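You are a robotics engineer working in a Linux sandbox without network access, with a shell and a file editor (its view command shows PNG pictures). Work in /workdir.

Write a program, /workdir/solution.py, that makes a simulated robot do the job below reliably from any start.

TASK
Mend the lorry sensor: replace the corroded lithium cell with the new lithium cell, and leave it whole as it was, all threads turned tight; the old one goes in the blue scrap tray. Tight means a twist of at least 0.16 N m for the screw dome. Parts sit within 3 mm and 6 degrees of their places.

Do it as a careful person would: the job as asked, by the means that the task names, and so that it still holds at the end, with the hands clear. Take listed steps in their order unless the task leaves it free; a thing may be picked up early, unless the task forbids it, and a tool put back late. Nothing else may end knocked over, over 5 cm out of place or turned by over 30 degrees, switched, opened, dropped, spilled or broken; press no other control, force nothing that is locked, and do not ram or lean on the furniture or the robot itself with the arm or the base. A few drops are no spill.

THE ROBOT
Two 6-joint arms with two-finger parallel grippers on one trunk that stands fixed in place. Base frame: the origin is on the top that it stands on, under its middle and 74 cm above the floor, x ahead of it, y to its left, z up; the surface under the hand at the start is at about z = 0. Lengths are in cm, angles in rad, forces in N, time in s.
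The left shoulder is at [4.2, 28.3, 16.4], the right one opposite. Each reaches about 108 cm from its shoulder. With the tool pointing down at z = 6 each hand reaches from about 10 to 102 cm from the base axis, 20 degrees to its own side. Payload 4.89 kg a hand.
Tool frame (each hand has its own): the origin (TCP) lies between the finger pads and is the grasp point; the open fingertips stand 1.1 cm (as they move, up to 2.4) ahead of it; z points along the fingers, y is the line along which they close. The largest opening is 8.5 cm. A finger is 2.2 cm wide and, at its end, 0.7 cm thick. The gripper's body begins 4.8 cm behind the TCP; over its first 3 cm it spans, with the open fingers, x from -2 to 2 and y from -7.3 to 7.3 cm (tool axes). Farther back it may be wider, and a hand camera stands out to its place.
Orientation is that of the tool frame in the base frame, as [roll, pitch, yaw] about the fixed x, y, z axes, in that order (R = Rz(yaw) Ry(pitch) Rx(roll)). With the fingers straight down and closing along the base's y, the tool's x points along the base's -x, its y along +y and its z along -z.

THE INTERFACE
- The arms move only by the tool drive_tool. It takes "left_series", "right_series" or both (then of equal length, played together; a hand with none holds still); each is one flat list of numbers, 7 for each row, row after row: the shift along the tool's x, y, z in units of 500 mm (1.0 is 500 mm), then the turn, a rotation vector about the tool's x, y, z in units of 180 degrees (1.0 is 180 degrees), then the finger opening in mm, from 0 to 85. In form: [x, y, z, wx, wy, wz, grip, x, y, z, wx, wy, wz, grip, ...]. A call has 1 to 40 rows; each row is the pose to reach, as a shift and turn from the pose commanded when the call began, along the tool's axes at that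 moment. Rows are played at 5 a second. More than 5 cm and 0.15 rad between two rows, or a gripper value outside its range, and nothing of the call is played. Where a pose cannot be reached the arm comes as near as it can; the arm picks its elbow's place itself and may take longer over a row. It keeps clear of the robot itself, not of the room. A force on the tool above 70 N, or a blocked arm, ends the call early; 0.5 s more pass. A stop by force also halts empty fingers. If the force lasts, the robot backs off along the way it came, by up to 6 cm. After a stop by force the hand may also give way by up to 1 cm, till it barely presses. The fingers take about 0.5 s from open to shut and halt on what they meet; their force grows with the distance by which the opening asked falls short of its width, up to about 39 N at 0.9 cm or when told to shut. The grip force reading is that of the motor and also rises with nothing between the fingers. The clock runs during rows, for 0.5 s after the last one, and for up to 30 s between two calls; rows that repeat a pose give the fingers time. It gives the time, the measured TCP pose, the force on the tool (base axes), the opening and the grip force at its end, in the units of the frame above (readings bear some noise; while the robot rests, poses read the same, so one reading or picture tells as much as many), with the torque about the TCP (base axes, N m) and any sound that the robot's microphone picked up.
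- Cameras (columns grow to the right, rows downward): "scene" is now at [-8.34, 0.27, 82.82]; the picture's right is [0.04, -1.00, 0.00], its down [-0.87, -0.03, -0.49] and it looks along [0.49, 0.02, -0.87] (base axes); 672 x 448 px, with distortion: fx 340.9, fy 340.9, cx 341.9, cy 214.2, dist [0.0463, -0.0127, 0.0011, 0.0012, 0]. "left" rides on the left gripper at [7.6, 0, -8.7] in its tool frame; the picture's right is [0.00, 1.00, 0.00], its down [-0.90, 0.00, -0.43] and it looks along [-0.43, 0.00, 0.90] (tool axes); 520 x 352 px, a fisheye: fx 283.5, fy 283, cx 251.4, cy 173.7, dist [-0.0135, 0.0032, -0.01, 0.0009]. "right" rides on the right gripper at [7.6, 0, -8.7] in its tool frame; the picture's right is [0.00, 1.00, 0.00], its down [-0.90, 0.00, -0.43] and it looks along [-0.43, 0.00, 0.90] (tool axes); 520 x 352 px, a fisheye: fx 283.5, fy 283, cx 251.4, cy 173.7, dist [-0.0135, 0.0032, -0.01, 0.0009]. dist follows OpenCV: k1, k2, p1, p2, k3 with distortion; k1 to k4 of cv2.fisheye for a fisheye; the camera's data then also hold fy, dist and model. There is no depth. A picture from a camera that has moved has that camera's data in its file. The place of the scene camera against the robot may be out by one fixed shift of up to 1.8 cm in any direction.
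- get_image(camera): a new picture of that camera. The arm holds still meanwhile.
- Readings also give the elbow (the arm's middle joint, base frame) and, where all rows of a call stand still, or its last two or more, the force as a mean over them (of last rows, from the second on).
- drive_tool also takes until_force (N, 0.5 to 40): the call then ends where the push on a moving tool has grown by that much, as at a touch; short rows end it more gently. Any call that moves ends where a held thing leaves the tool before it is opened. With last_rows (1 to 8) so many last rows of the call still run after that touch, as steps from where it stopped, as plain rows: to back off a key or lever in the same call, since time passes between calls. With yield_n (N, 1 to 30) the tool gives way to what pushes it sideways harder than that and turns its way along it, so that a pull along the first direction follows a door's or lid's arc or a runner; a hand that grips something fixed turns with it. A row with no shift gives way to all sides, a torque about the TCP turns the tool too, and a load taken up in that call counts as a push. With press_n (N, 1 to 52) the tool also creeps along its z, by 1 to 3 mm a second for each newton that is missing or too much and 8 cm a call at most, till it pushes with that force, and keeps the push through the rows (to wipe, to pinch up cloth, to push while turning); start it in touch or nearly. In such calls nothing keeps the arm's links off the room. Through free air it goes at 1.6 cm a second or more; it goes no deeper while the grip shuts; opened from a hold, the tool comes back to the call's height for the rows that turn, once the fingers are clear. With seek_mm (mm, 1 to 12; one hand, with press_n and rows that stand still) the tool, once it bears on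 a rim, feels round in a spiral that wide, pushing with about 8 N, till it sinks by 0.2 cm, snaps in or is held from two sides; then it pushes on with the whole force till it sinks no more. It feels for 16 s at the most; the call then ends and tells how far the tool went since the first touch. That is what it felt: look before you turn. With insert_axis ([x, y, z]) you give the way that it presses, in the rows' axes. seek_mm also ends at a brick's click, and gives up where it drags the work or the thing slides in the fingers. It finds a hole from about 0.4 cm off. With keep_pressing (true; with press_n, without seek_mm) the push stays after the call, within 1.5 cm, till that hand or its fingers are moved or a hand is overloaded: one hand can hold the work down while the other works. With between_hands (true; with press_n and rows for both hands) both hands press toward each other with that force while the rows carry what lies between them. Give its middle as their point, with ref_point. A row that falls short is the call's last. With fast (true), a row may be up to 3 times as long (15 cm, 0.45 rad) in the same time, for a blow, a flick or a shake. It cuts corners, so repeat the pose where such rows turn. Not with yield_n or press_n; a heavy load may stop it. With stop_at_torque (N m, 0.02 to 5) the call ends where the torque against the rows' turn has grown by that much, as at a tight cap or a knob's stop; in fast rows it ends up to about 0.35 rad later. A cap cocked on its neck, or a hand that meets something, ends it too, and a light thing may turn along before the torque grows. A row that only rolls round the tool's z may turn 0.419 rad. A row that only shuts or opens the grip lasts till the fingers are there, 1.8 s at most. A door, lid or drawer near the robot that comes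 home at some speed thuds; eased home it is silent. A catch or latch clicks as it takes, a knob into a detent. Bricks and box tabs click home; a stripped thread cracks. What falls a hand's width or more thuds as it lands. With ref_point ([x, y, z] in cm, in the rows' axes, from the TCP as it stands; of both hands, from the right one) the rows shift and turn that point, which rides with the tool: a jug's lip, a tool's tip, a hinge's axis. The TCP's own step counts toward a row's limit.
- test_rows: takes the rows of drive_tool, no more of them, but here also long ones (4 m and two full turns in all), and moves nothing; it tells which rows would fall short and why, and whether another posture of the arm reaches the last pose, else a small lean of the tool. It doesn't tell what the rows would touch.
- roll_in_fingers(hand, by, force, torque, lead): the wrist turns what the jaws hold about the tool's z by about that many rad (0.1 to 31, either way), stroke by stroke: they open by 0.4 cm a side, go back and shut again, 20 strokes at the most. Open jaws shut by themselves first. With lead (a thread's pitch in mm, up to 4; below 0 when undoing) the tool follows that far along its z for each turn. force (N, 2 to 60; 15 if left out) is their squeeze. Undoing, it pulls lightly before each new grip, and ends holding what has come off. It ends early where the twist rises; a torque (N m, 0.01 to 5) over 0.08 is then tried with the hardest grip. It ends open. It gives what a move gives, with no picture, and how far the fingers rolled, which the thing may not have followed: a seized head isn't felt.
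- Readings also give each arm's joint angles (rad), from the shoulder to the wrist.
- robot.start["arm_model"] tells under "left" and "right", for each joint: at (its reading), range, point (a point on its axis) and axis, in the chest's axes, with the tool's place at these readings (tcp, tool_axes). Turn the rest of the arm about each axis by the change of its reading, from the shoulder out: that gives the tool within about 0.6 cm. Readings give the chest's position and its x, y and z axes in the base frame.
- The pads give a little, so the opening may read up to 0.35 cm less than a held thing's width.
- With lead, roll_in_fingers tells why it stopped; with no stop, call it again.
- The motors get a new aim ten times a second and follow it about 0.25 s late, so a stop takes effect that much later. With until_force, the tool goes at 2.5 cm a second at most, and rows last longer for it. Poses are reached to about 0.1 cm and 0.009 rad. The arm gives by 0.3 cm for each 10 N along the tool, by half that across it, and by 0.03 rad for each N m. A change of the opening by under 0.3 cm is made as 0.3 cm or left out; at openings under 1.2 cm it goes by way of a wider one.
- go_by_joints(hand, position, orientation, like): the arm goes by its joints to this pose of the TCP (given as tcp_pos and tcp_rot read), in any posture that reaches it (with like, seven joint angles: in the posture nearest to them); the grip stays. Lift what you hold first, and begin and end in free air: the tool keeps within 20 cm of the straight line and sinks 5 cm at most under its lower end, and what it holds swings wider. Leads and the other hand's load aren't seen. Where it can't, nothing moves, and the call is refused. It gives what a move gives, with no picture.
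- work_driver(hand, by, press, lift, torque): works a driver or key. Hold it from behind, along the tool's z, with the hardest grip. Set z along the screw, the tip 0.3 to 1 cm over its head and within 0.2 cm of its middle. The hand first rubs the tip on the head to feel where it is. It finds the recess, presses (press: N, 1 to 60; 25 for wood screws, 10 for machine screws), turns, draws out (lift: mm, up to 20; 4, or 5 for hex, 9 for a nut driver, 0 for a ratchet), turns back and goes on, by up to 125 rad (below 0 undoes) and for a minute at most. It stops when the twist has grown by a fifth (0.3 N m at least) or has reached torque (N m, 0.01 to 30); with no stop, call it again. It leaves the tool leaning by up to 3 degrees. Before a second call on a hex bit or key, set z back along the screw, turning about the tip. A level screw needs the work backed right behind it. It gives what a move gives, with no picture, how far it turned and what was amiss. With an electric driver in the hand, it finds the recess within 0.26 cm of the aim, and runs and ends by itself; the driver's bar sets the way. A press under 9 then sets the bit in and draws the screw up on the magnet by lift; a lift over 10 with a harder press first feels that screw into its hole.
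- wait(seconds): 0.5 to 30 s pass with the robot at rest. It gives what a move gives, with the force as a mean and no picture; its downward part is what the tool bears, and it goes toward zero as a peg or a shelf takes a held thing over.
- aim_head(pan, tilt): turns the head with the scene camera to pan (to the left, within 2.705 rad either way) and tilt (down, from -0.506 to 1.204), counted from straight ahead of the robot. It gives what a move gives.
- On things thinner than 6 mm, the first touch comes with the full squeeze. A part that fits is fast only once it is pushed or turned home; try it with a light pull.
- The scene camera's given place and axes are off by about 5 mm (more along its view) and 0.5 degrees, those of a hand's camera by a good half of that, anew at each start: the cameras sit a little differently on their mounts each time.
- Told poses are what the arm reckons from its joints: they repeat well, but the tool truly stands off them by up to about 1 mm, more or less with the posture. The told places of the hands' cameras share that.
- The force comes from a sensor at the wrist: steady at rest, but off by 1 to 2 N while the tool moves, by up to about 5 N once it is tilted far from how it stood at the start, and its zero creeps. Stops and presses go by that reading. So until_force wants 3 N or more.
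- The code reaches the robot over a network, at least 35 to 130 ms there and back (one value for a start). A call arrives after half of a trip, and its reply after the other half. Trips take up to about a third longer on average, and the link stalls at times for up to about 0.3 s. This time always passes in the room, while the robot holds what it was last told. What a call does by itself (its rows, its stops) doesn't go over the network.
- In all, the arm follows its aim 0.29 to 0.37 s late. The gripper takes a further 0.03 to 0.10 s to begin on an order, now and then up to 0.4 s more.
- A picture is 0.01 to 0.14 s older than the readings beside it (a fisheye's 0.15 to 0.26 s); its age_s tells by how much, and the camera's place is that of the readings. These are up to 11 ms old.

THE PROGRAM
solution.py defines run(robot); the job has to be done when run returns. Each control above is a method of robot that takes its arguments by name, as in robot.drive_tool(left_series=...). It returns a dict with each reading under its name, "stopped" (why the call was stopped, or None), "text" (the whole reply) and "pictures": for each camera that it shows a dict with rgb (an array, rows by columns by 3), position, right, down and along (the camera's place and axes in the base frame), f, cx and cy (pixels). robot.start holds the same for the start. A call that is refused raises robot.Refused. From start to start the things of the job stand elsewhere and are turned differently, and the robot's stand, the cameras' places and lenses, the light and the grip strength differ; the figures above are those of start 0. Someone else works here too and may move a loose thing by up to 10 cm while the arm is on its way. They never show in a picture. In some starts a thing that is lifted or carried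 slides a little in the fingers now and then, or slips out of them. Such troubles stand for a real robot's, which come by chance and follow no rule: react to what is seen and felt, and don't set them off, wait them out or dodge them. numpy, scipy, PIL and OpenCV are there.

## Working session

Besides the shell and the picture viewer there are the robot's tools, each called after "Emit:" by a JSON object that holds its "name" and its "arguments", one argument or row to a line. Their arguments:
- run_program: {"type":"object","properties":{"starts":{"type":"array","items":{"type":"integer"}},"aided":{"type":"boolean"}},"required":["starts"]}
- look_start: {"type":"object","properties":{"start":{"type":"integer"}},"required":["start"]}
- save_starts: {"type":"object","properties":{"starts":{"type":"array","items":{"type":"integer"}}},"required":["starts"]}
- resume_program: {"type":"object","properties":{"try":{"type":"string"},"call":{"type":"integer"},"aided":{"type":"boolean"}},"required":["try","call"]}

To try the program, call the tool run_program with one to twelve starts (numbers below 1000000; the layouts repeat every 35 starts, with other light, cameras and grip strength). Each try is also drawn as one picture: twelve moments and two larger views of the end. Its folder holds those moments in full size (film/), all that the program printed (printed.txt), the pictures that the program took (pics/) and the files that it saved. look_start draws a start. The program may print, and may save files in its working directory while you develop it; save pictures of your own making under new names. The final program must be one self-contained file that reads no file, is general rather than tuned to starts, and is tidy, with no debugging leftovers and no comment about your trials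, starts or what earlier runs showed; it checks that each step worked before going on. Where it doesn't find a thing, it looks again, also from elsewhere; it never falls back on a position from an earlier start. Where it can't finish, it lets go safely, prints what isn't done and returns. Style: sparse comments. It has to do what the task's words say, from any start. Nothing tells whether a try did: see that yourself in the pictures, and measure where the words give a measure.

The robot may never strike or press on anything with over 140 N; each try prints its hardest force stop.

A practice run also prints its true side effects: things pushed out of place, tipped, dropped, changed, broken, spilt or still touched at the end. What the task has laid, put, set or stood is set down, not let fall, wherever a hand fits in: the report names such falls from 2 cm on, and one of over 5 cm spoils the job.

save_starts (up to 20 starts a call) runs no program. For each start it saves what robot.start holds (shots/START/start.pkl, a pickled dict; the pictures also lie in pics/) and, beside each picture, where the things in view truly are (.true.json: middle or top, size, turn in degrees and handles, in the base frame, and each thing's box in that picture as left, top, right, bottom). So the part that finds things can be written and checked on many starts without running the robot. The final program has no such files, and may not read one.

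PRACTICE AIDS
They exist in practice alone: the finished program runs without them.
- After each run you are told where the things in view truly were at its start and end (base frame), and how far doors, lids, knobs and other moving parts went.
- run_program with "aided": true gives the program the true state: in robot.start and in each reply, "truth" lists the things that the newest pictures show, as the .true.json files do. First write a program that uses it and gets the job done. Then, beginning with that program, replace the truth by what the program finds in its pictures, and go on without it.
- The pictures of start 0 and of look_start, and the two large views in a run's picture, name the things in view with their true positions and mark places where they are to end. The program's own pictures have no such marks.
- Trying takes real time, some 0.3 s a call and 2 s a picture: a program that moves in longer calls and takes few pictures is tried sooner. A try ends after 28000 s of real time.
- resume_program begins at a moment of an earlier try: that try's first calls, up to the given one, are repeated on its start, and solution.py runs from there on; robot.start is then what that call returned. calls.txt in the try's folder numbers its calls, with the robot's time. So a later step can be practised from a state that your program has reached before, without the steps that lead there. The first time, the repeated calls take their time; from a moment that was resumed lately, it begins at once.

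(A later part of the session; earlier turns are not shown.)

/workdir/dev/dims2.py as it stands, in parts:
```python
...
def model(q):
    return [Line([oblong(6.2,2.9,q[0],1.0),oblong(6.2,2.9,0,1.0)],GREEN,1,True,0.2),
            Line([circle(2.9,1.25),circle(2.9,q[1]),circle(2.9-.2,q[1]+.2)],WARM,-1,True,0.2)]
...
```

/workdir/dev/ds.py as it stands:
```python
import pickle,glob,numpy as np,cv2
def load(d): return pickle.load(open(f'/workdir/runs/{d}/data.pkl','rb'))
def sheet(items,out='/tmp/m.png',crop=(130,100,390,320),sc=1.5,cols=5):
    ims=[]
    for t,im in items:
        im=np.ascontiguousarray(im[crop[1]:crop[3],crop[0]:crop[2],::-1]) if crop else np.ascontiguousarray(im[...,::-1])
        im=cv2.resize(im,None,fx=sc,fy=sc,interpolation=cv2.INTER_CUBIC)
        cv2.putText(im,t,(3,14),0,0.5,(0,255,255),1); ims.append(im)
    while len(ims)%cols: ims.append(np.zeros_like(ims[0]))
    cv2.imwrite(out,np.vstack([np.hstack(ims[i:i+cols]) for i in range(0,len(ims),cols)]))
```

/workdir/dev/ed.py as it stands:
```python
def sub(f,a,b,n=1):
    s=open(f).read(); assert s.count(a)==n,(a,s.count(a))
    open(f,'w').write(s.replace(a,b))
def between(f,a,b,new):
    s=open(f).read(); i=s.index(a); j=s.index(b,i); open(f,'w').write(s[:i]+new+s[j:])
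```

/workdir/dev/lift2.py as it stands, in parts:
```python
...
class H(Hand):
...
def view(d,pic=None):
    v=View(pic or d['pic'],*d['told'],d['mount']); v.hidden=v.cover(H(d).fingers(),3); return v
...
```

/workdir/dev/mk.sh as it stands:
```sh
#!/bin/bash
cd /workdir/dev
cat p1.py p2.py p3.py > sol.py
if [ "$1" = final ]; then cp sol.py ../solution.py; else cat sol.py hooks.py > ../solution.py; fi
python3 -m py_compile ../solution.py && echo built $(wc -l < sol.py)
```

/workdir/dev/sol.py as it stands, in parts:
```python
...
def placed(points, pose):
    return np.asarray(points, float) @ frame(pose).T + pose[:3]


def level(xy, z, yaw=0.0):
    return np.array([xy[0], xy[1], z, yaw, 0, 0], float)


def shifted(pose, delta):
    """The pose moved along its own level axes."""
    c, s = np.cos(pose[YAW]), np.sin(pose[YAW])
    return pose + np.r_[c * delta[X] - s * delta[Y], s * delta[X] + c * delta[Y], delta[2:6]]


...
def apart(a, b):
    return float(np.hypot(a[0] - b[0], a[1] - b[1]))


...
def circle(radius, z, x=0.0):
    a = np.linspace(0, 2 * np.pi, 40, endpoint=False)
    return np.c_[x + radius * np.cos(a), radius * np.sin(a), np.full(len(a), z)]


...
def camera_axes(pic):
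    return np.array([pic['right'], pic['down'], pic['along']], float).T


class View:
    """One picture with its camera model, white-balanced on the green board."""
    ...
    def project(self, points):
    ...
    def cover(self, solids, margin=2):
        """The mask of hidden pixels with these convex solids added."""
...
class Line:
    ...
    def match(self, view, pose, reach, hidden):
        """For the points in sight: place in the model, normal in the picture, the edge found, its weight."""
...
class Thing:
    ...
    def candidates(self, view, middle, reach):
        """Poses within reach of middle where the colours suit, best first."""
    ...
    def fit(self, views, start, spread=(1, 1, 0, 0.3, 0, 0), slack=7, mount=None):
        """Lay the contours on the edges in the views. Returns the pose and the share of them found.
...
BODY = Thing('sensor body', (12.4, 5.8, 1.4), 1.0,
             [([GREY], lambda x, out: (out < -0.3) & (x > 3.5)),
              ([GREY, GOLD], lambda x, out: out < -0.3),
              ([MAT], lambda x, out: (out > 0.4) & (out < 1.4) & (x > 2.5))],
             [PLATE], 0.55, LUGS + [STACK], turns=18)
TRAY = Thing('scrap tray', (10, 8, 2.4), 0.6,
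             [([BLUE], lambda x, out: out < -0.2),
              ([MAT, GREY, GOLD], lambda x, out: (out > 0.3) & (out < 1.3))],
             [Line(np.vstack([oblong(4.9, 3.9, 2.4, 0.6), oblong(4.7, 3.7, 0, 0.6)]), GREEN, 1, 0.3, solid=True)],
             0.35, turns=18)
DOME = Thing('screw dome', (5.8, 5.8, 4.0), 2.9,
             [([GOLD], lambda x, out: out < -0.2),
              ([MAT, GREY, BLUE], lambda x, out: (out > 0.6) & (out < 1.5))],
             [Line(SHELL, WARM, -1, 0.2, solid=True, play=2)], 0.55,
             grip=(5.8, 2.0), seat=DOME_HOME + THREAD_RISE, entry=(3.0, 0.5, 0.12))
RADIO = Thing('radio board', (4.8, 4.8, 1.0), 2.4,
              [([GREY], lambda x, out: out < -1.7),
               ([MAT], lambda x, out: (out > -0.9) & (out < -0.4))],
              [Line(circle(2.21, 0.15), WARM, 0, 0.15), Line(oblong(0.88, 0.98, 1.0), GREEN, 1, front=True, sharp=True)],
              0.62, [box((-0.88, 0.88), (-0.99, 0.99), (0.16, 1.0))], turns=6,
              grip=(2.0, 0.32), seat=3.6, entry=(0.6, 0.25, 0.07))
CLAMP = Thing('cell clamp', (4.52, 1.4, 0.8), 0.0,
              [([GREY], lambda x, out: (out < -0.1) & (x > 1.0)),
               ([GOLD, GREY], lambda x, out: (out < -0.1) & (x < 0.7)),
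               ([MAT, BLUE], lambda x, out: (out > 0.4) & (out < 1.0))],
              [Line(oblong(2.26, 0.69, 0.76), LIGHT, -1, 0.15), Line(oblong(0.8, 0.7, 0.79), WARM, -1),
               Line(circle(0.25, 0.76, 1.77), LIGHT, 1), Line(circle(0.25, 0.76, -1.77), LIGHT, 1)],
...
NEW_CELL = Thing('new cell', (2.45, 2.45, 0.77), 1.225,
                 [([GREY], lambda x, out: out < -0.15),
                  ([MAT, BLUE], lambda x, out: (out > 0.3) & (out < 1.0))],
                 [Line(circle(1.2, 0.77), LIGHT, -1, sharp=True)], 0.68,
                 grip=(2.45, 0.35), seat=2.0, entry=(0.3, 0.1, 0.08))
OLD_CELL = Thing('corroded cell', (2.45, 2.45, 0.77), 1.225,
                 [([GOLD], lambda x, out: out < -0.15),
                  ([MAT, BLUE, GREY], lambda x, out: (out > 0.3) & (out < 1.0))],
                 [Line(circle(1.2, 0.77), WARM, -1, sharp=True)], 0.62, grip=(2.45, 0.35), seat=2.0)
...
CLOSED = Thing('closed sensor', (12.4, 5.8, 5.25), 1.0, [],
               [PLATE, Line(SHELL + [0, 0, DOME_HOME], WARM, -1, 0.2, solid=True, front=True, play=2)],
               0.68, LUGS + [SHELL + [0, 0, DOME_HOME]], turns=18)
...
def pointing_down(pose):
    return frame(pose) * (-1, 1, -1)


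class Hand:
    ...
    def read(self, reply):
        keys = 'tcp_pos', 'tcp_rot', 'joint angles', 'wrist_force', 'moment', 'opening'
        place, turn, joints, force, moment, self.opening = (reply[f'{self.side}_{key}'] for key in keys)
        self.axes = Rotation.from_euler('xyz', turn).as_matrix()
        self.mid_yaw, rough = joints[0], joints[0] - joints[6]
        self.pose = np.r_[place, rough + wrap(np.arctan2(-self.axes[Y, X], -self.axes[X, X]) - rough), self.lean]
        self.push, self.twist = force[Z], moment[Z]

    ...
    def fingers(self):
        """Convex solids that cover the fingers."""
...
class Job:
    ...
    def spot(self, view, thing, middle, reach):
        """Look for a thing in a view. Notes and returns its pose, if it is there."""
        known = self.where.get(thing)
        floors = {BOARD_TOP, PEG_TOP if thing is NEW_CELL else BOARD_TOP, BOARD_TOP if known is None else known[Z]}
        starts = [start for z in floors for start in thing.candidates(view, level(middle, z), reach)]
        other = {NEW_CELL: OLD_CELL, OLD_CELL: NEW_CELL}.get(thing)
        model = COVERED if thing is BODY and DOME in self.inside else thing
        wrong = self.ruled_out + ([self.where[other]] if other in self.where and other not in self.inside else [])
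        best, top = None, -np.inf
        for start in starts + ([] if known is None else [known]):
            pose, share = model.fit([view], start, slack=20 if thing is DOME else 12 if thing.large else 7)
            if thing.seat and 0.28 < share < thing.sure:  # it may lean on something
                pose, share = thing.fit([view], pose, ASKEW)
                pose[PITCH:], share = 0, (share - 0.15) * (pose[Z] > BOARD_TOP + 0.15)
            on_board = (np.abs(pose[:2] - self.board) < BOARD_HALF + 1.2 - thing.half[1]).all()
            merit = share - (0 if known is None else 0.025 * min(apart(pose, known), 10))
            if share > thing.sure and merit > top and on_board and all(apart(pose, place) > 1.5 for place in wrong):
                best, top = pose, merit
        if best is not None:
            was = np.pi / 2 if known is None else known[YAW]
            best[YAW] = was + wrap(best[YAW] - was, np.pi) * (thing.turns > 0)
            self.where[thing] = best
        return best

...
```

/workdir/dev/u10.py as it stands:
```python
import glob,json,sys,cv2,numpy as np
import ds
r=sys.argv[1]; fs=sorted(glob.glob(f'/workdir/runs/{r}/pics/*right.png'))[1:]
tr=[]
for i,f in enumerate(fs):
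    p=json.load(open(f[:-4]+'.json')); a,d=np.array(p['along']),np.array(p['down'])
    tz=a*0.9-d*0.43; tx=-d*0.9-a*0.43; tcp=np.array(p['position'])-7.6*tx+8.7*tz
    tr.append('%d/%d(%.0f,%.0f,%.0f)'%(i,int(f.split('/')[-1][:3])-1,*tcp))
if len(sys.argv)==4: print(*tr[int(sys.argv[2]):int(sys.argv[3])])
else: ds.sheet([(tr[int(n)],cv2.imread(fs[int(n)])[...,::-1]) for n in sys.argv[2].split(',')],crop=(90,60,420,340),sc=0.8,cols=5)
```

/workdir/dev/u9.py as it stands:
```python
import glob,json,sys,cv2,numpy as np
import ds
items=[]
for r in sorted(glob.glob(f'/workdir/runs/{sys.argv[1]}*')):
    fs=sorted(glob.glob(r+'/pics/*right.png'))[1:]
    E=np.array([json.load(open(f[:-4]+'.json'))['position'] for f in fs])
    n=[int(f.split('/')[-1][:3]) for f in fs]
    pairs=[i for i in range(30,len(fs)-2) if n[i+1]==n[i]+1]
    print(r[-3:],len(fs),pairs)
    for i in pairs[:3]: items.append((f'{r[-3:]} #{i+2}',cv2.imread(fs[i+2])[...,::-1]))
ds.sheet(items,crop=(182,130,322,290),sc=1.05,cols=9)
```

```bash
cd /workdir/dev && cat > rp.py <<'E'
import sys,glob,json,cv2,numpy as np
from sol import *
from lift2 import H
np.set_printoptions(precision=2,suppress=True,linewidth=200)
def load(r):
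    fs=sorted(glob.glob(f'/workdir/runs/{r}/pics/*right.png')); out=[]
    for f in fs[1:]:
        p=json.load(open(f[:-4]+'.json')); p['rgb']=cv2.imread(f)[...,::-1].copy(); out.append(p)
    return out
def mk(p,mount,op,held=None,hang=2.69):
    a,d=np.array(p['along']),np.array(p['down'])
    tz=a*0.9-d*0.43; tx=-d*0.9-a*0.43; tcp=np.array(p['position'])-7.6*tx+8.7*tz
    yaw=np.arctan2(-p['right'][0],p['right'][1]); pose=level(tcp,tcp[2],yaw)
    v=View(p,np.array(p['position']),camera_axes(p),mount)
    s=H(dict(pose=(tcp,pointing_down(pose)),op=op)).fingers()
    if held: s.append(placed(held.solid,pose-[0,0,hang,0,0,0]))
    v.hidden=v.cover(s,3); v.tcp=pose
    return v
def draw(v,thing,pose,sc=3):
    im=cv2.resize((255*(v.pic['rgb']/255.)**0.5).astype(np.uint8),None,fx=sc,fy=sc,interpolation=cv2.INTER_CUBIC)
    hidden=v.cover([placed(s,pose) for s in thing.blockers])
    for line in thing.lines:
        pts,n,found,w=line.match(v,pose,2,hidden)
        for q,k in zip(v.project(placed(pts,pose)),w): cv2.circle(im,tuple(((q+0.5)*sc).astype(int)),1,(255,255,0) if k>0.3 else (255,0,0),-1)
    return im
if __name__=='__main__':
    P=load('044_start346'); mount=np.zeros(6)
    body,s=CLOSED.fit([mk(p,np.zeros(6),8.5) for p in P[1:8]],level((29.2,12.4),1.1,2.19),(5,5,0,1,0,0),12,mount); print(body,s,mount)
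    items=[]
    for i,op,held in ((41,3.85,None),(45,1.4,None),(47,2.8,None),(51,2,RADIO),(57,2,RADIO),(63,2,RADIO),(65,3.4,None)):
        v=mk(P[i],mount,op,held); st=level((29.15,12.5),1.1,2.2)
        R=[BODY.fit([v],st,slack=k) for k in (12,7,4)]+[BODY.fit([v],c,slack=12) for c in BODY.candidates(v,st,12)]
        print(i,*['%s %.2f'%(p[[0,1,3]],s) for p,s in R])
        if i in(51,57): items+=[(f'{i}',draw(v,BODY,R[k][0])) for k in (0,2)]
    import ds; ds.sheet(items,crop=(520,150,980,750),sc=0.7,cols=4)
E
python3 rp.py
```

```text
[29.06 12.4   1.1   2.18  0.    0.  ] 0.919193310527066 [ 0.24 -0.03  0.04  0.    0.   -0.  ]
41 [29.08 12.48  2.2 ] 0.91 [29.08 12.49  2.2 ] 0.90 [29.08 12.49  2.2 ] 0.91 [29.08 12.49  2.2 ] 0.91
45 [29.11 12.51  2.2 ] 0.93 [29.12 12.51  2.2 ] 0.89 [29.12 12.51  2.2 ] 0.82 [29.11 12.51  2.2 ] 0.91
47 [29.11 12.48  2.2 ] 0.78 [29.12 12.48  2.2 ] 0.80 [29.11 12.48  2.2 ] 0.77 [29.12 12.48  2.2 ] 0.78
51 [29.13 12.49  2.2 ] 0.78 [29.09 12.56  2.2 ] 0.82 [29.09 12.56  2.2 ] 0.82 [29.7  12.57  2.08] 0.35
57 [29.1  12.56  2.2 ] 0.84 [29.1  12.57  2.2 ] 0.84 [29.1  12.56  2.2 ] 0.86 [30.51 12.64  1.89] 0.23
63 [29.12 12.54  2.2 ] 0.77 [29.12 12.54  2.2 ] 0.76 [29.12 12.54  2.2 ] 0.78 [28.52 11.42  2.46] 0.19
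65 [29.11 12.57  2.2 ] 0.88 [29.11 12.57  2.2 ] 0.89 [29.11 12.57  2.2 ] 0.91 [29.11 12.57  2.2 ] 0.86
```

View /tmp/m.png

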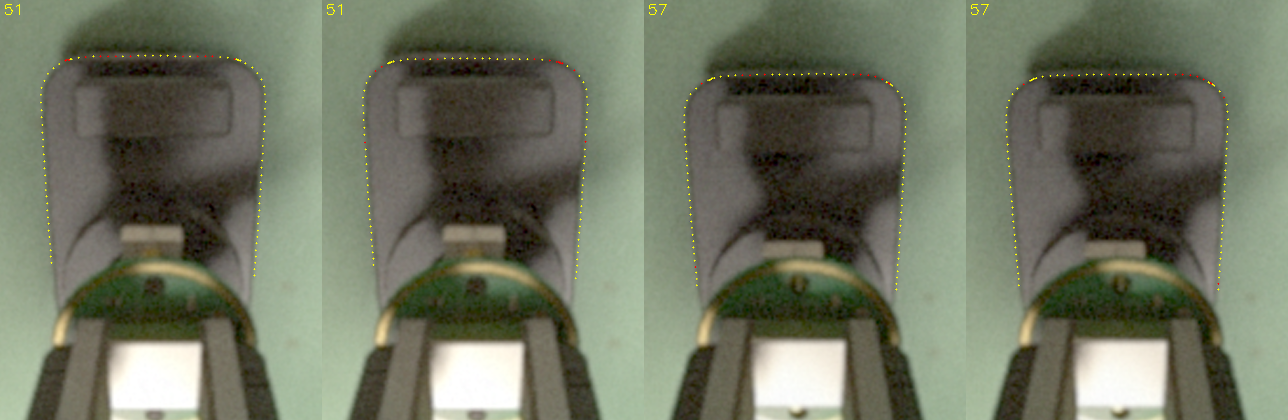

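```bash
cd /workdir/dev && python3 - <<'E'
from ed import sub
sub('p3.py',"""        starts = [start for z in floors for start in thing.candidates(view, level(middle, z), reach)]
""","""        wide = 20 if thing is DOME else 12 if thing.large else 7
        starts = [(start, wide) for z in floors for start in thing.candidates(view, level(middle, z), reach)]
        if known is not None:
            starts += [(known, wide), (known, 4)]  # a wide search may settle on a shadow's edge
""")
sub('p3.py',"""        for start in starts + ([] if known is None else [known]):
            pose, share = model.fit([view], start, slack=20 if thing is DOME else 12 if thing.large else 7)
""","""        for start, slack in starts:
            pose, share = model.fit([view], start, slack=slack)
""")
E
./mk.sh final; cat > ev.py <<'E'
import sys,glob,pickle,numpy as np
from sol import *
from lift2 import H
T={t.name:t for t in (BODY,TRAY,DOME,RADIO,CLAMP,NEW_CELL,OLD_CELL)}
import re
n=0;out=[]
for f in sorted(sum((glob.glob(f'/workdir/runs/{p}*/log.txt') for p in sys.argv[1:]),[])):
    D=pickle.load(open(f[:-7]+'data.pkl','rb'))
    for m in re.finditer(r'= spot view(\d+) sensor body \[.*?\] 12 -> \[(.*?)\]',open(f).read()):
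        i=int(m.group(1)); d=D[i]
        if i<15 or i>len(D)-10: continue
        old=np.array(m.group(2).split(),float)
        v=View(d['pic'],*d['told'],d['mount']); s=H(d).fingers()
        if d['held']:
            ax=d['pose'][1]; pose=np.r_[d['pose'][0],np.arctan2(-ax[Y,X],-ax[X,X]),0,0]
            s.append(placed(T[d['held']].solid,shifted(pose,d['in_hand'])))
        v.hidden=v.cover(s,3)
        j=Job.__new__(Job); j.where={T[k]:p for k,p in d['where'].items()}; j.inside=set(); j.ruled_out=[]; j.board=old[:2]
        new=j.spot(v,BODY,j.where[BODY],12); n+=1
        out.append((round(apart(new,old),2) if new is not None else 9,f[-11:-8],i,d['held']))
print(n,sorted(out,key=lambda o:-o[0])[:8])
E
python3 ev.py 043 045 041 039
```

```text
built 1032
189 [(0.01, '201', 15, None), (0.01, '201', 24, None), (0.01, '201', 51, 'new cell'), (0.01, '201', 63, None), (0.01, '204', 15, None), (0.01, '204', 28, None), (0.01, '204', 33, None), (0.01, '204', 50, 'new cell')]
```

Emit:
{"name": "run_program", "arguments": {
  "starts": [349,350,351,352,353,354,355,356,357,358,359,360]
}}

```text
start 349: the program ran to its end; ended at 453 s after 281 calls; force stops 0; side effects: none; picture: runs/046_start349/film.png
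truly, at the start (base frame, cm): lorry sensor body middle [40.2, -1.5, 3.2], turned -98.0 degrees; new lithium cell middle [38.2, -13.1, 2.3], turned -91.0 degrees; screw dome middle [40.2, -1.5, 4.4], turned -98.0 degrees; blue scrap tray top [30.1, -24.1, 1.5], turned -91.0 degrees; scrap tray middle [30.1, -24.1, 2.3], turned -91.0 degrees; lorry sensor leaflet middle [59.8, 4.0, 13.3], turned -90.0 degrees; green parts board middle [32.4, 1.9, 1.0], turned -91.0 degrees
truly, at the end (base frame, cm): lorry sensor body middle [40.4, -1.4, 3.2], turned -94.0 degrees; new lithium cell middle [40.4, -1.5, 3.5], turned -95.0 degrees; screw dome middle [40.4, -1.4, 4.4], turned -93.0 degrees; corroded lithium cell middle [30.0, -24.1, 1.9], turned -97.0 degrees; blue scrap tray top [30.1, -24.0, 1.5], turned -91.0 degrees; scrap tray middle [30.1, -24.0, 2.3], turned -91.0 degrees; green parts board middle [32.4, 1.9, 1.0], turned -91.0 degrees; lorry sensor leaflet middle [59.8, 4.0, 13.3], turned -90.0 degrees
The sensor is mended, its dome tightened to 0.43 N m; the corroded cell is in the tray.

start 350: the program ran to its end; ended at 450 s after 293 calls; force stops 0; side effects: none; picture: runs/046_start350/film.png
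truly, at the start (base frame, cm): lorry sensor body middle [26.9, -1.4, 3.2], turned -105.0 degrees; new lithium cell middle [37.8, -7.0, 2.3], turned -90.0 degrees; screw dome middle [26.9, -1.4, 4.4], turned -105.0 degrees; blue scrap tray top [29.8, -18.0, 1.5], turned -90.0 degrees; lorry sensor leaflet middle [59.9, 4.7, 13.3], turned -90.0 degrees; scrap tray middle [29.8, -18.0, 2.3], turned -90.0 degrees; green parts board middle [31.9, 8.0, 1.0], turned -90.0 degrees
truly, at the end (base frame, cm): lorry sensor body middle [27.1, -1.3, 3.2], turned -104.0 degrees; new lithium cell middle [27.1, -1.3, 3.5], turned -105.0 degrees; screw dome middle [27.1, -1.3, 4.4], turned -103.0 degrees; corroded lithium cell middle [29.8, -18.1, 1.9], turned -104.0 degrees; blue scrap tray top [29.8, -18.0, 1.5], turned -90.0 degrees; scrap tray middle [29.8, -18.0, 2.3], turned -90.0 degrees; green parts board middle [31.9, 8.0, 1.0], turned -90.0 degrees; lorry sensor leaflet middle [59.9, 4.7, 13.3], turned -90.0 degrees
The sensor is mended, its dome tightened to 0.43 N m; the corroded cell is in the tray.

start 351: the program ran to its end; ended at 465 s after 285 calls; force stops 0; side effects: none; picture: runs/046_start351/film.png
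truly, at the start (base frame, cm): lorry sensor body middle [38.8, 8.1, 3.2], turned -129.0 degrees; new lithium cell middle [36.9, -4.1, 2.3], turned -89.0 degrees; screw dome middle [38.8, 8.1, 4.4], turned -129.0 degrees; blue scrap tray top [29.1, -15.2, 1.5], turned -89.0 degrees; lorry sensor leaflet middle [59.8, 9.0, 13.3], turned -90.0 degrees; green parts board middle [30.7, 10.8, 1.0], turned -89.0 degrees; scrap tray middle [29.1, -15.2, 2.3], turned -89.0 degrees
truly, at the end (base frame, cm): lorry sensor body middle [38.9, 8.1, 3.2], turned -127.0 degrees; new lithium cell middle [38.9, 8.1, 3.5], turned -127.0 degrees; screw dome middle [38.9, 8.1, 4.4], turned -125.0 degrees; corroded lithium cell middle [29.0, -15.3, 1.9], turned -128.0 degrees; blue scrap tray top [29.1, -15.2, 1.5], turned -89.0 degrees; scrap tray middle [29.1, -15.2, 2.3], turned -89.0 degrees; green parts board middle [30.7, 10.8, 1.0], turned -89.0 degrees; lorry sensor leaflet middle [59.8, 9.0, 13.3], turned -90.0 degrees
The sensor is mended, its dome tightened to 0.35 N m; the corroded cell is in the tray.

start 352: the program ran to its end; ended at 440 s after 279 calls; force stops 0; side effects: none; picture: runs/046_start352/film.png
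truly, at the start (base frame, cm): lorry sensor body middle [37.2, 7.7, 3.2], turned -47.0 degrees; new lithium cell middle [39.0, -6.0, 2.3], turned -90.0 degrees; screw dome middle [37.2, 7.7, 4.4], turned -47.0 degrees; blue scrap tray top [29.3, -5.7, 1.5], turned -99.0 degrees; lorry sensor leaflet middle [59.8, 9.0, 13.3], turned -90.0 degrees; scrap tray middle [29.3, -5.7, 2.3], turned -99.0 degrees; green parts board middle [33.0, 9.0, 1.0], turned -90.0 degrees
truly, at the end (base frame, cm): lorry sensor body middle [37.1, 7.9, 3.2], turned -45.0 degrees; new lithium cell middle [37.2, 7.9, 3.5], turned -44.0 degrees; screw dome middle [37.1, 7.9, 4.4], turned -45.0 degrees; corroded lithium cell middle [29.3, -5.8, 1.9], turned -46.0 degrees; blue scrap tray top [29.3, -5.7, 1.5], turned -99.0 degrees; scrap tray middle [29.3, -5.7, 2.3], turned -99.0 degrees; green parts board middle [33.0, 9.0, 1.0], turned -90.0 degrees; lorry sensor leaflet middle [59.8, 9.0, 13.3], turned -90.0 degrees
The sensor is mended, its dome tightened to 0.45 N m; the corroded cell is in the tray.

start 353: the program ran to its end; ended at 453 s after 284 calls; force stops 0; side effects: none; picture: runs/046_start353/film.png
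truly, at the start (base frame, cm): lorry sensor body middle [30.5, 3.1, 3.2], turned -105.0 degrees; new lithium cell middle [39.0, -16.0, 2.3], turned -90.0 degrees; screw dome middle [30.5, 3.1, 4.4], turned -105.0 degrees; blue scrap tray top [31.0, -27.0, 1.5], turned -90.0 degrees; lorry sensor leaflet middle [59.8, -1.0, 13.3], turned -90.0 degrees; scrap tray middle [31.0, -27.0, 2.3], turned -90.0 degrees; green parts board middle [33.0, -1.0, 1.0], turned -90.0 degrees
truly, at the end (base frame, cm): lorry sensor body middle [30.7, 3.2, 3.2], turned -101.0 degrees; new lithium cell middle [30.7, 3.1, 3.5], turned -100.0 degrees; screw dome middle [30.7, 3.2, 4.4], turned -101.0 degrees; corroded lithium cell middle [31.1, -27.1, 1.9], turned -105.0 degrees; blue scrap tray top [31.0, -27.0, 1.5], turned -90.0 degrees; scrap tray middle [31.0, -27.0, 2.3], turned -90.0 degrees; green parts board middle [33.0, -1.0, 1.0], turned -90.0 degrees; lorry sensor leaflet middle [59.8, -1.0, 13.3], turned -90.0 degrees
The sensor is mended, its dome tightened to 0.45 N m; the corroded cell is in the tray.

start 354: the program ran to its end; ended at 489 s after 286 calls; force stops 0; side effects: none; picture: runs/046_start354/film.png
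truly, at the start (base frame, cm): lorry sensor body middle [37.7, 13.2, 3.2], turned -103.0 degrees; new lithium cell middle [39.0, -6.0, 2.3], turned -90.0 degrees; screw dome middle [37.7, 13.2, 4.4], turned -103.0 degrees; blue scrap tray top [29.2, -1.2, 1.5], turned 151.0 degrees; lorry sensor leaflet middle [60.0, 8.5, 13.3], turned -90.0 degrees; scrap tray middle [29.2, -1.2, 2.3], turned 151.0 degrees; green parts board middle [33.0, 9.0, 1.0], turned -90.0 degrees
truly, at the end (base frame, cm): lorry sensor body middle [37.9, 13.4, 3.2], turned -102.0 degrees; new lithium cell middle [37.9, 13.4, 3.5], turned -103.0 degrees; screw dome middle [37.9, 13.4, 4.4], turned -103.0 degrees; corroded lithium cell middle [29.1, -1.4, 1.9], turned -102.0 degrees; blue scrap tray top [29.2, -1.2, 1.5], turned 151.0 degrees; scrap tray middle [29.2, -1.2, 2.3], turned 151.0 degrees; green parts board middle [33.0, 9.0, 1.0], turned -90.0 degrees; lorry sensor leaflet middle [60.0, 8.5, 13.3], turned -90.0 degrees
The sensor is mended, its dome tightened to 0.48 N m; the corroded cell is in the tray.

start 355: the program ran to its end; ended at 466 s after 293 calls; force stops 0; side effects: none; picture: runs/046_start355/film.png
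truly, at the start (base frame, cm): lorry sensor body middle [36.7, 6.8, 3.2], turned -134.0 degrees; new lithium cell middle [39.0, -11.0, 2.3], turned -90.0 degrees; screw dome middle [36.7, 6.8, 4.4], turned -134.0 degrees; blue scrap tray top [31.0, -22.0, 1.5], turned -90.0 degrees; lorry sensor leaflet middle [59.8, 4.0, 13.3], turned -90.0 degrees; scrap tray middle [31.0, -22.0, 2.3], turned -90.0 degrees
truly, at the end (base frame, cm): lorry sensor body middle [36.7, 6.8, 3.2], turned -130.0 degrees; new lithium cell middle [36.7, 6.8, 3.5], turned -131.0 degrees; screw dome middle [36.7, 6.8, 4.4], turned -131.0 degrees; corroded lithium cell middle [31.1, -22.1, 1.9], turned -133.0 degrees; blue scrap tray top [31.0, -22.0, 1.5], turned -90.0 degrees; scrap tray middle [31.0, -22.0, 2.3], turned -90.0 degrees; green parts board middle [33.0, 4.0, 1.0], turned -90.0 degrees; lorry sensor leaflet middle [59.8, 4.0, 13.3], turned -90.0 degrees
The sensor is mended, its dome tightened to 0.65 N m; the corroded cell is in the tray.

start 356: the program ran to its end; ended at 474 s after 297 calls; force stops 0; side effects: none; picture: runs/046_start356/film.png
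truly, at the start (base frame, cm): lorry sensor body middle [25.6, 9.0, 3.2], turned -71.0 degrees; new lithium cell middle [37.7, -6.9, 2.3], turned -89.0 degrees; screw dome middle [25.6, 9.0, 4.4], turned -71.0 degrees; blue scrap tray top [29.9, -18.1, 1.5], turned -89.0 degrees; lorry sensor leaflet middle [59.8, 9.0, 13.3], turned -90.0 degrees; scrap tray middle [29.9, -18.1, 2.3], turned -89.0 degrees; green parts board middle [31.5, 8.0, 1.0], turned -89.0 degrees
truly, at the end (base frame, cm): lorry sensor body middle [25.6, 9.2, 3.2], turned -68.0 degrees; new lithium cell middle [25.6, 9.1, 3.5], turned -66.0 degrees; screw dome middle [25.6, 9.2, 4.4], turned -67.0 degrees; corroded lithium cell middle [30.0, -18.2, 1.9], turned -70.0 degrees; blue scrap tray top [30.0, -18.1, 1.5], turned -89.0 degrees; scrap tray middle [30.0, -18.1, 2.3], turned -89.0 degrees; green parts board middle [31.5, 8.0, 1.0], turned -89.0 degrees; lorry sensor leaflet middle [59.8, 9.0, 13.3], turned -90.0 degrees
The sensor is mended, its dome tightened to 0.45 N m; the corroded cell is in the tray.

start 357: the program ran to its end; ended at 444 s after 280 calls; force stops 0; side effects: none; picture: runs/046_start357/film.png
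truly, at the start (base frame, cm): lorry sensor body middle [26.4, 1.7, 3.2], turned -91.0 degrees; new lithium cell middle [37.0, -3.6, 2.3], turned -89.0 degrees; screw dome middle [26.4, 1.7, 4.4], turned -91.0 degrees; blue scrap tray top [29.2, -14.8, 1.5], turned -89.0 degrees; lorry sensor leaflet middle [59.5, 16.0, 13.3], turned -89.0 degrees; green parts board middle [30.8, 11.3, 1.0], turned -89.0 degrees; scrap tray middle [29.2, -14.8, 2.3], turned -89.0 degrees
truly, at the end (base frame, cm): lorry sensor body middle [26.6, 1.9, 3.2], turned -88.0 degrees; new lithium cell middle [26.6, 1.9, 3.5], turned -87.0 degrees; screw dome middle [26.6, 1.9, 4.4], turned -88.0 degrees; corroded lithium cell middle [29.1, -14.9, 1.9], turned -90.0 degrees; blue scrap tray top [29.2, -14.7, 1.5], turned -89.0 degrees; scrap tray middle [29.2, -14.7, 2.3], turned -89.0 degrees; green parts board middle [30.8, 11.3, 1.0], turned -89.0 degrees; lorry sensor leaflet middle [59.5, 16.0, 13.3], turned -89.0 degrees
The sensor is mended, its dome tightened to 0.62 N m; the corroded cell is in the tray.

start 358: the program ran to its end; ended at 462 s after 284 calls; force stops 0; side effects: none; picture: runs/046_start358/film.png
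truly, at the start (base frame, cm): lorry sensor body middle [40.1, 11.3, 3.2], turned -90.0 degrees; new lithium cell middle [37.0, -4.1, 2.3], turned -90.0 degrees; screw dome middle [40.1, 11.3, 4.4], turned -90.0 degrees; blue scrap tray top [29.1, -15.1, 1.5], turned -90.0 degrees; lorry sensor leaflet middle [59.8, 9.0, 13.3], turned -90.0 degrees; scrap tray middle [29.1, -15.1, 2.3], turned -90.0 degrees; green parts board middle [30.9, 10.9, 1.0], turned -90.0 degrees
truly, at the end (base frame, cm): lorry sensor body middle [40.2, 11.5, 3.2], turned -88.0 degrees; new lithium cell middle [40.3, 11.6, 3.5], turned -87.0 degrees; screw dome middle [40.2, 11.5, 4.4], turned -89.0 degrees; corroded lithium cell middle [29.2, -15.2, 1.9], turned -89.0 degrees; blue scrap tray top [29.1, -15.1, 1.5], turned -90.0 degrees; scrap tray middle [29.1, -15.1, 2.3], turned -90.0 degrees; green parts board middle [30.9, 10.9, 1.0], turned -90.0 degrees; lorry sensor leaflet middle [59.8, 9.0, 13.3], turned -90.0 degrees
The sensor is mended, its dome tightened to 0.51 N m; the corroded cell is in the tray.

start 359: the program ran to its end; ended at 449 s after 278 calls; force stops 0; side effects: none; picture: runs/046_start359/film.png
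truly, at the start (base frame, cm): lorry sensor body middle [40.2, 8.1, 3.2], turned -74.0 degrees; new lithium cell middle [37.2, -3.8, 2.3], turned -90.0 degrees; screw dome middle [40.2, 8.1, 4.4], turned -74.0 degrees; blue scrap tray top [29.3, -14.8, 1.5], turned -90.0 degrees; lorry sensor leaflet middle [59.3, 10.2, 13.3], turned -89.0 degrees; scrap tray middle [29.3, -14.8, 2.3], turned -90.0 degrees
truly, at the end (base frame, cm): lorry sensor body middle [40.5, 8.1, 3.2], turned -70.0 degrees; new lithium cell middle [40.5, 8.2, 3.5], turned -69.0 degrees; screw dome middle [40.5, 8.1, 4.4], turned -71.0 degrees; corroded lithium cell middle [29.4, -15.0, 1.9], turned -86.0 degrees; blue scrap tray top [29.3, -14.8, 1.5], turned -90.0 degrees; scrap tray middle [29.3, -14.8, 2.3], turned -90.0 degrees; green parts board middle [31.2, 11.2, 1.0], turned -90.0 degrees; lorry sensor leaflet middle [59.3, 10.2, 13.3], turned -89.0 degrees
The sensor is mended, its dome tightened to 0.44 N m; the corroded cell is in the tray.

start 360: the program ran to its end; ended at 475 s after 289 calls; force stops 0; side effects: none; picture: runs/046_start360/film.png
truly, at the start (base frame, cm): lorry sensor body middle [42.3, 5.4, 3.2], turned -114.0 degrees; new lithium cell middle [39.0, -6.0, 2.3], turned -90.0 degrees; screw dome middle [42.3, 5.4, 4.4], turned -114.0 degrees; blue scrap tray top [29.4, -0.5, 1.5], turned 150.0 degrees; lorry sensor leaflet middle [59.8, 9.0, 13.3], turned -90.0 degrees; scrap tray middle [29.4, -0.5, 2.3], turned 150.0 degrees; green parts board middle [33.0, 9.0, 1.0], turned -90.0 degrees
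truly, at the end (base frame, cm): lorry sensor body middle [42.5, 5.5, 3.2], turned -111.0 degrees; new lithium cell middle [42.5, 5.5, 3.5], turned -111.0 degrees; screw dome middle [42.5, 5.5, 4.4], turned -113.0 degrees; corroded lithium cell middle [29.3, -0.7, 1.9], turned -114.0 degrees; blue scrap tray top [29.4, -0.5, 1.5], turned 150.0 degrees; scrap tray middle [29.4, -0.5, 2.3], turned 150.0 degrees; green parts board middle [33.0, 9.0, 1.0], turned -90.0 degrees; lorry sensor leaflet middle [59.8, 9.0, 13.3], turned -90.0 degrees
The sensor is mended, its dome tightened to 0.46 N m; the corroded cell is in the tray.
```

```bash
cd /workdir/dev && python3 u9.py 046
```

```text
349 67 [39, 45, 51, 57]
350 66 [38, 44, 50, 56]
351 66 [38, 44, 50, 56]
352 67 [39, 45, 51, 57]
353 67 [38, 44, 50, 57]
354 66 [38, 44, 50, 56]
355 71 [38, 49, 55, 61]
356 66 [38, 44, 50, 56]
357 67 [39, 45, 51, 57]
358 68 [39, 45, 51, 58]
359 66 [38, 44, 50, 56]
360 67 [39, 45, 51, 57]
```

View /tmp/m.png

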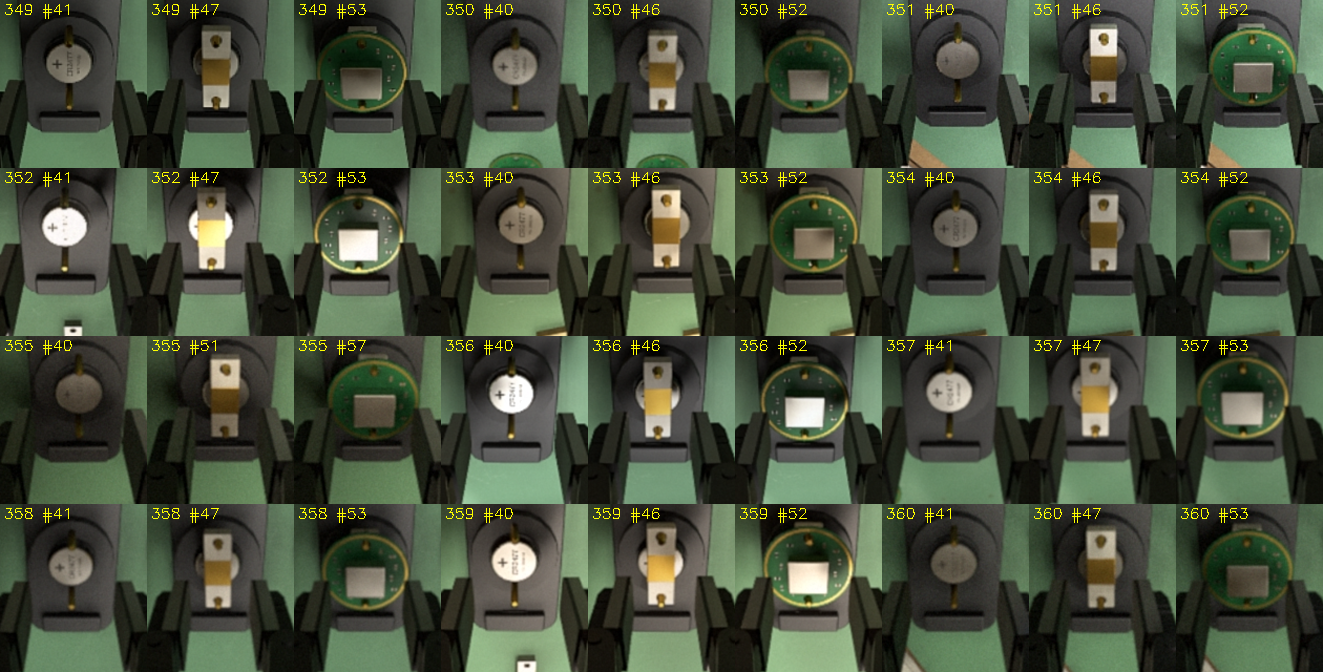

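```bash
cd /workdir/dev && python3 u10.py 046_start355 40 53; python3 u10.py 046_start355 "41,42,43,44,45,46,47,48,49,51"
```

```text
40/190(36,6,9) 41/192(28,-3,9) 42/195(33,-7,10) 43/206(42,-1,9) 44/208(39,-6,9) 45/210(28,-3,9) 46/212(35,-6,9) 47/214(31,-1,9) 48/221(35,-5,4) 49/225(37,6,8) 50/226(37,6,8) 51/235(37,6,9) 52/237(29,11,9)
```

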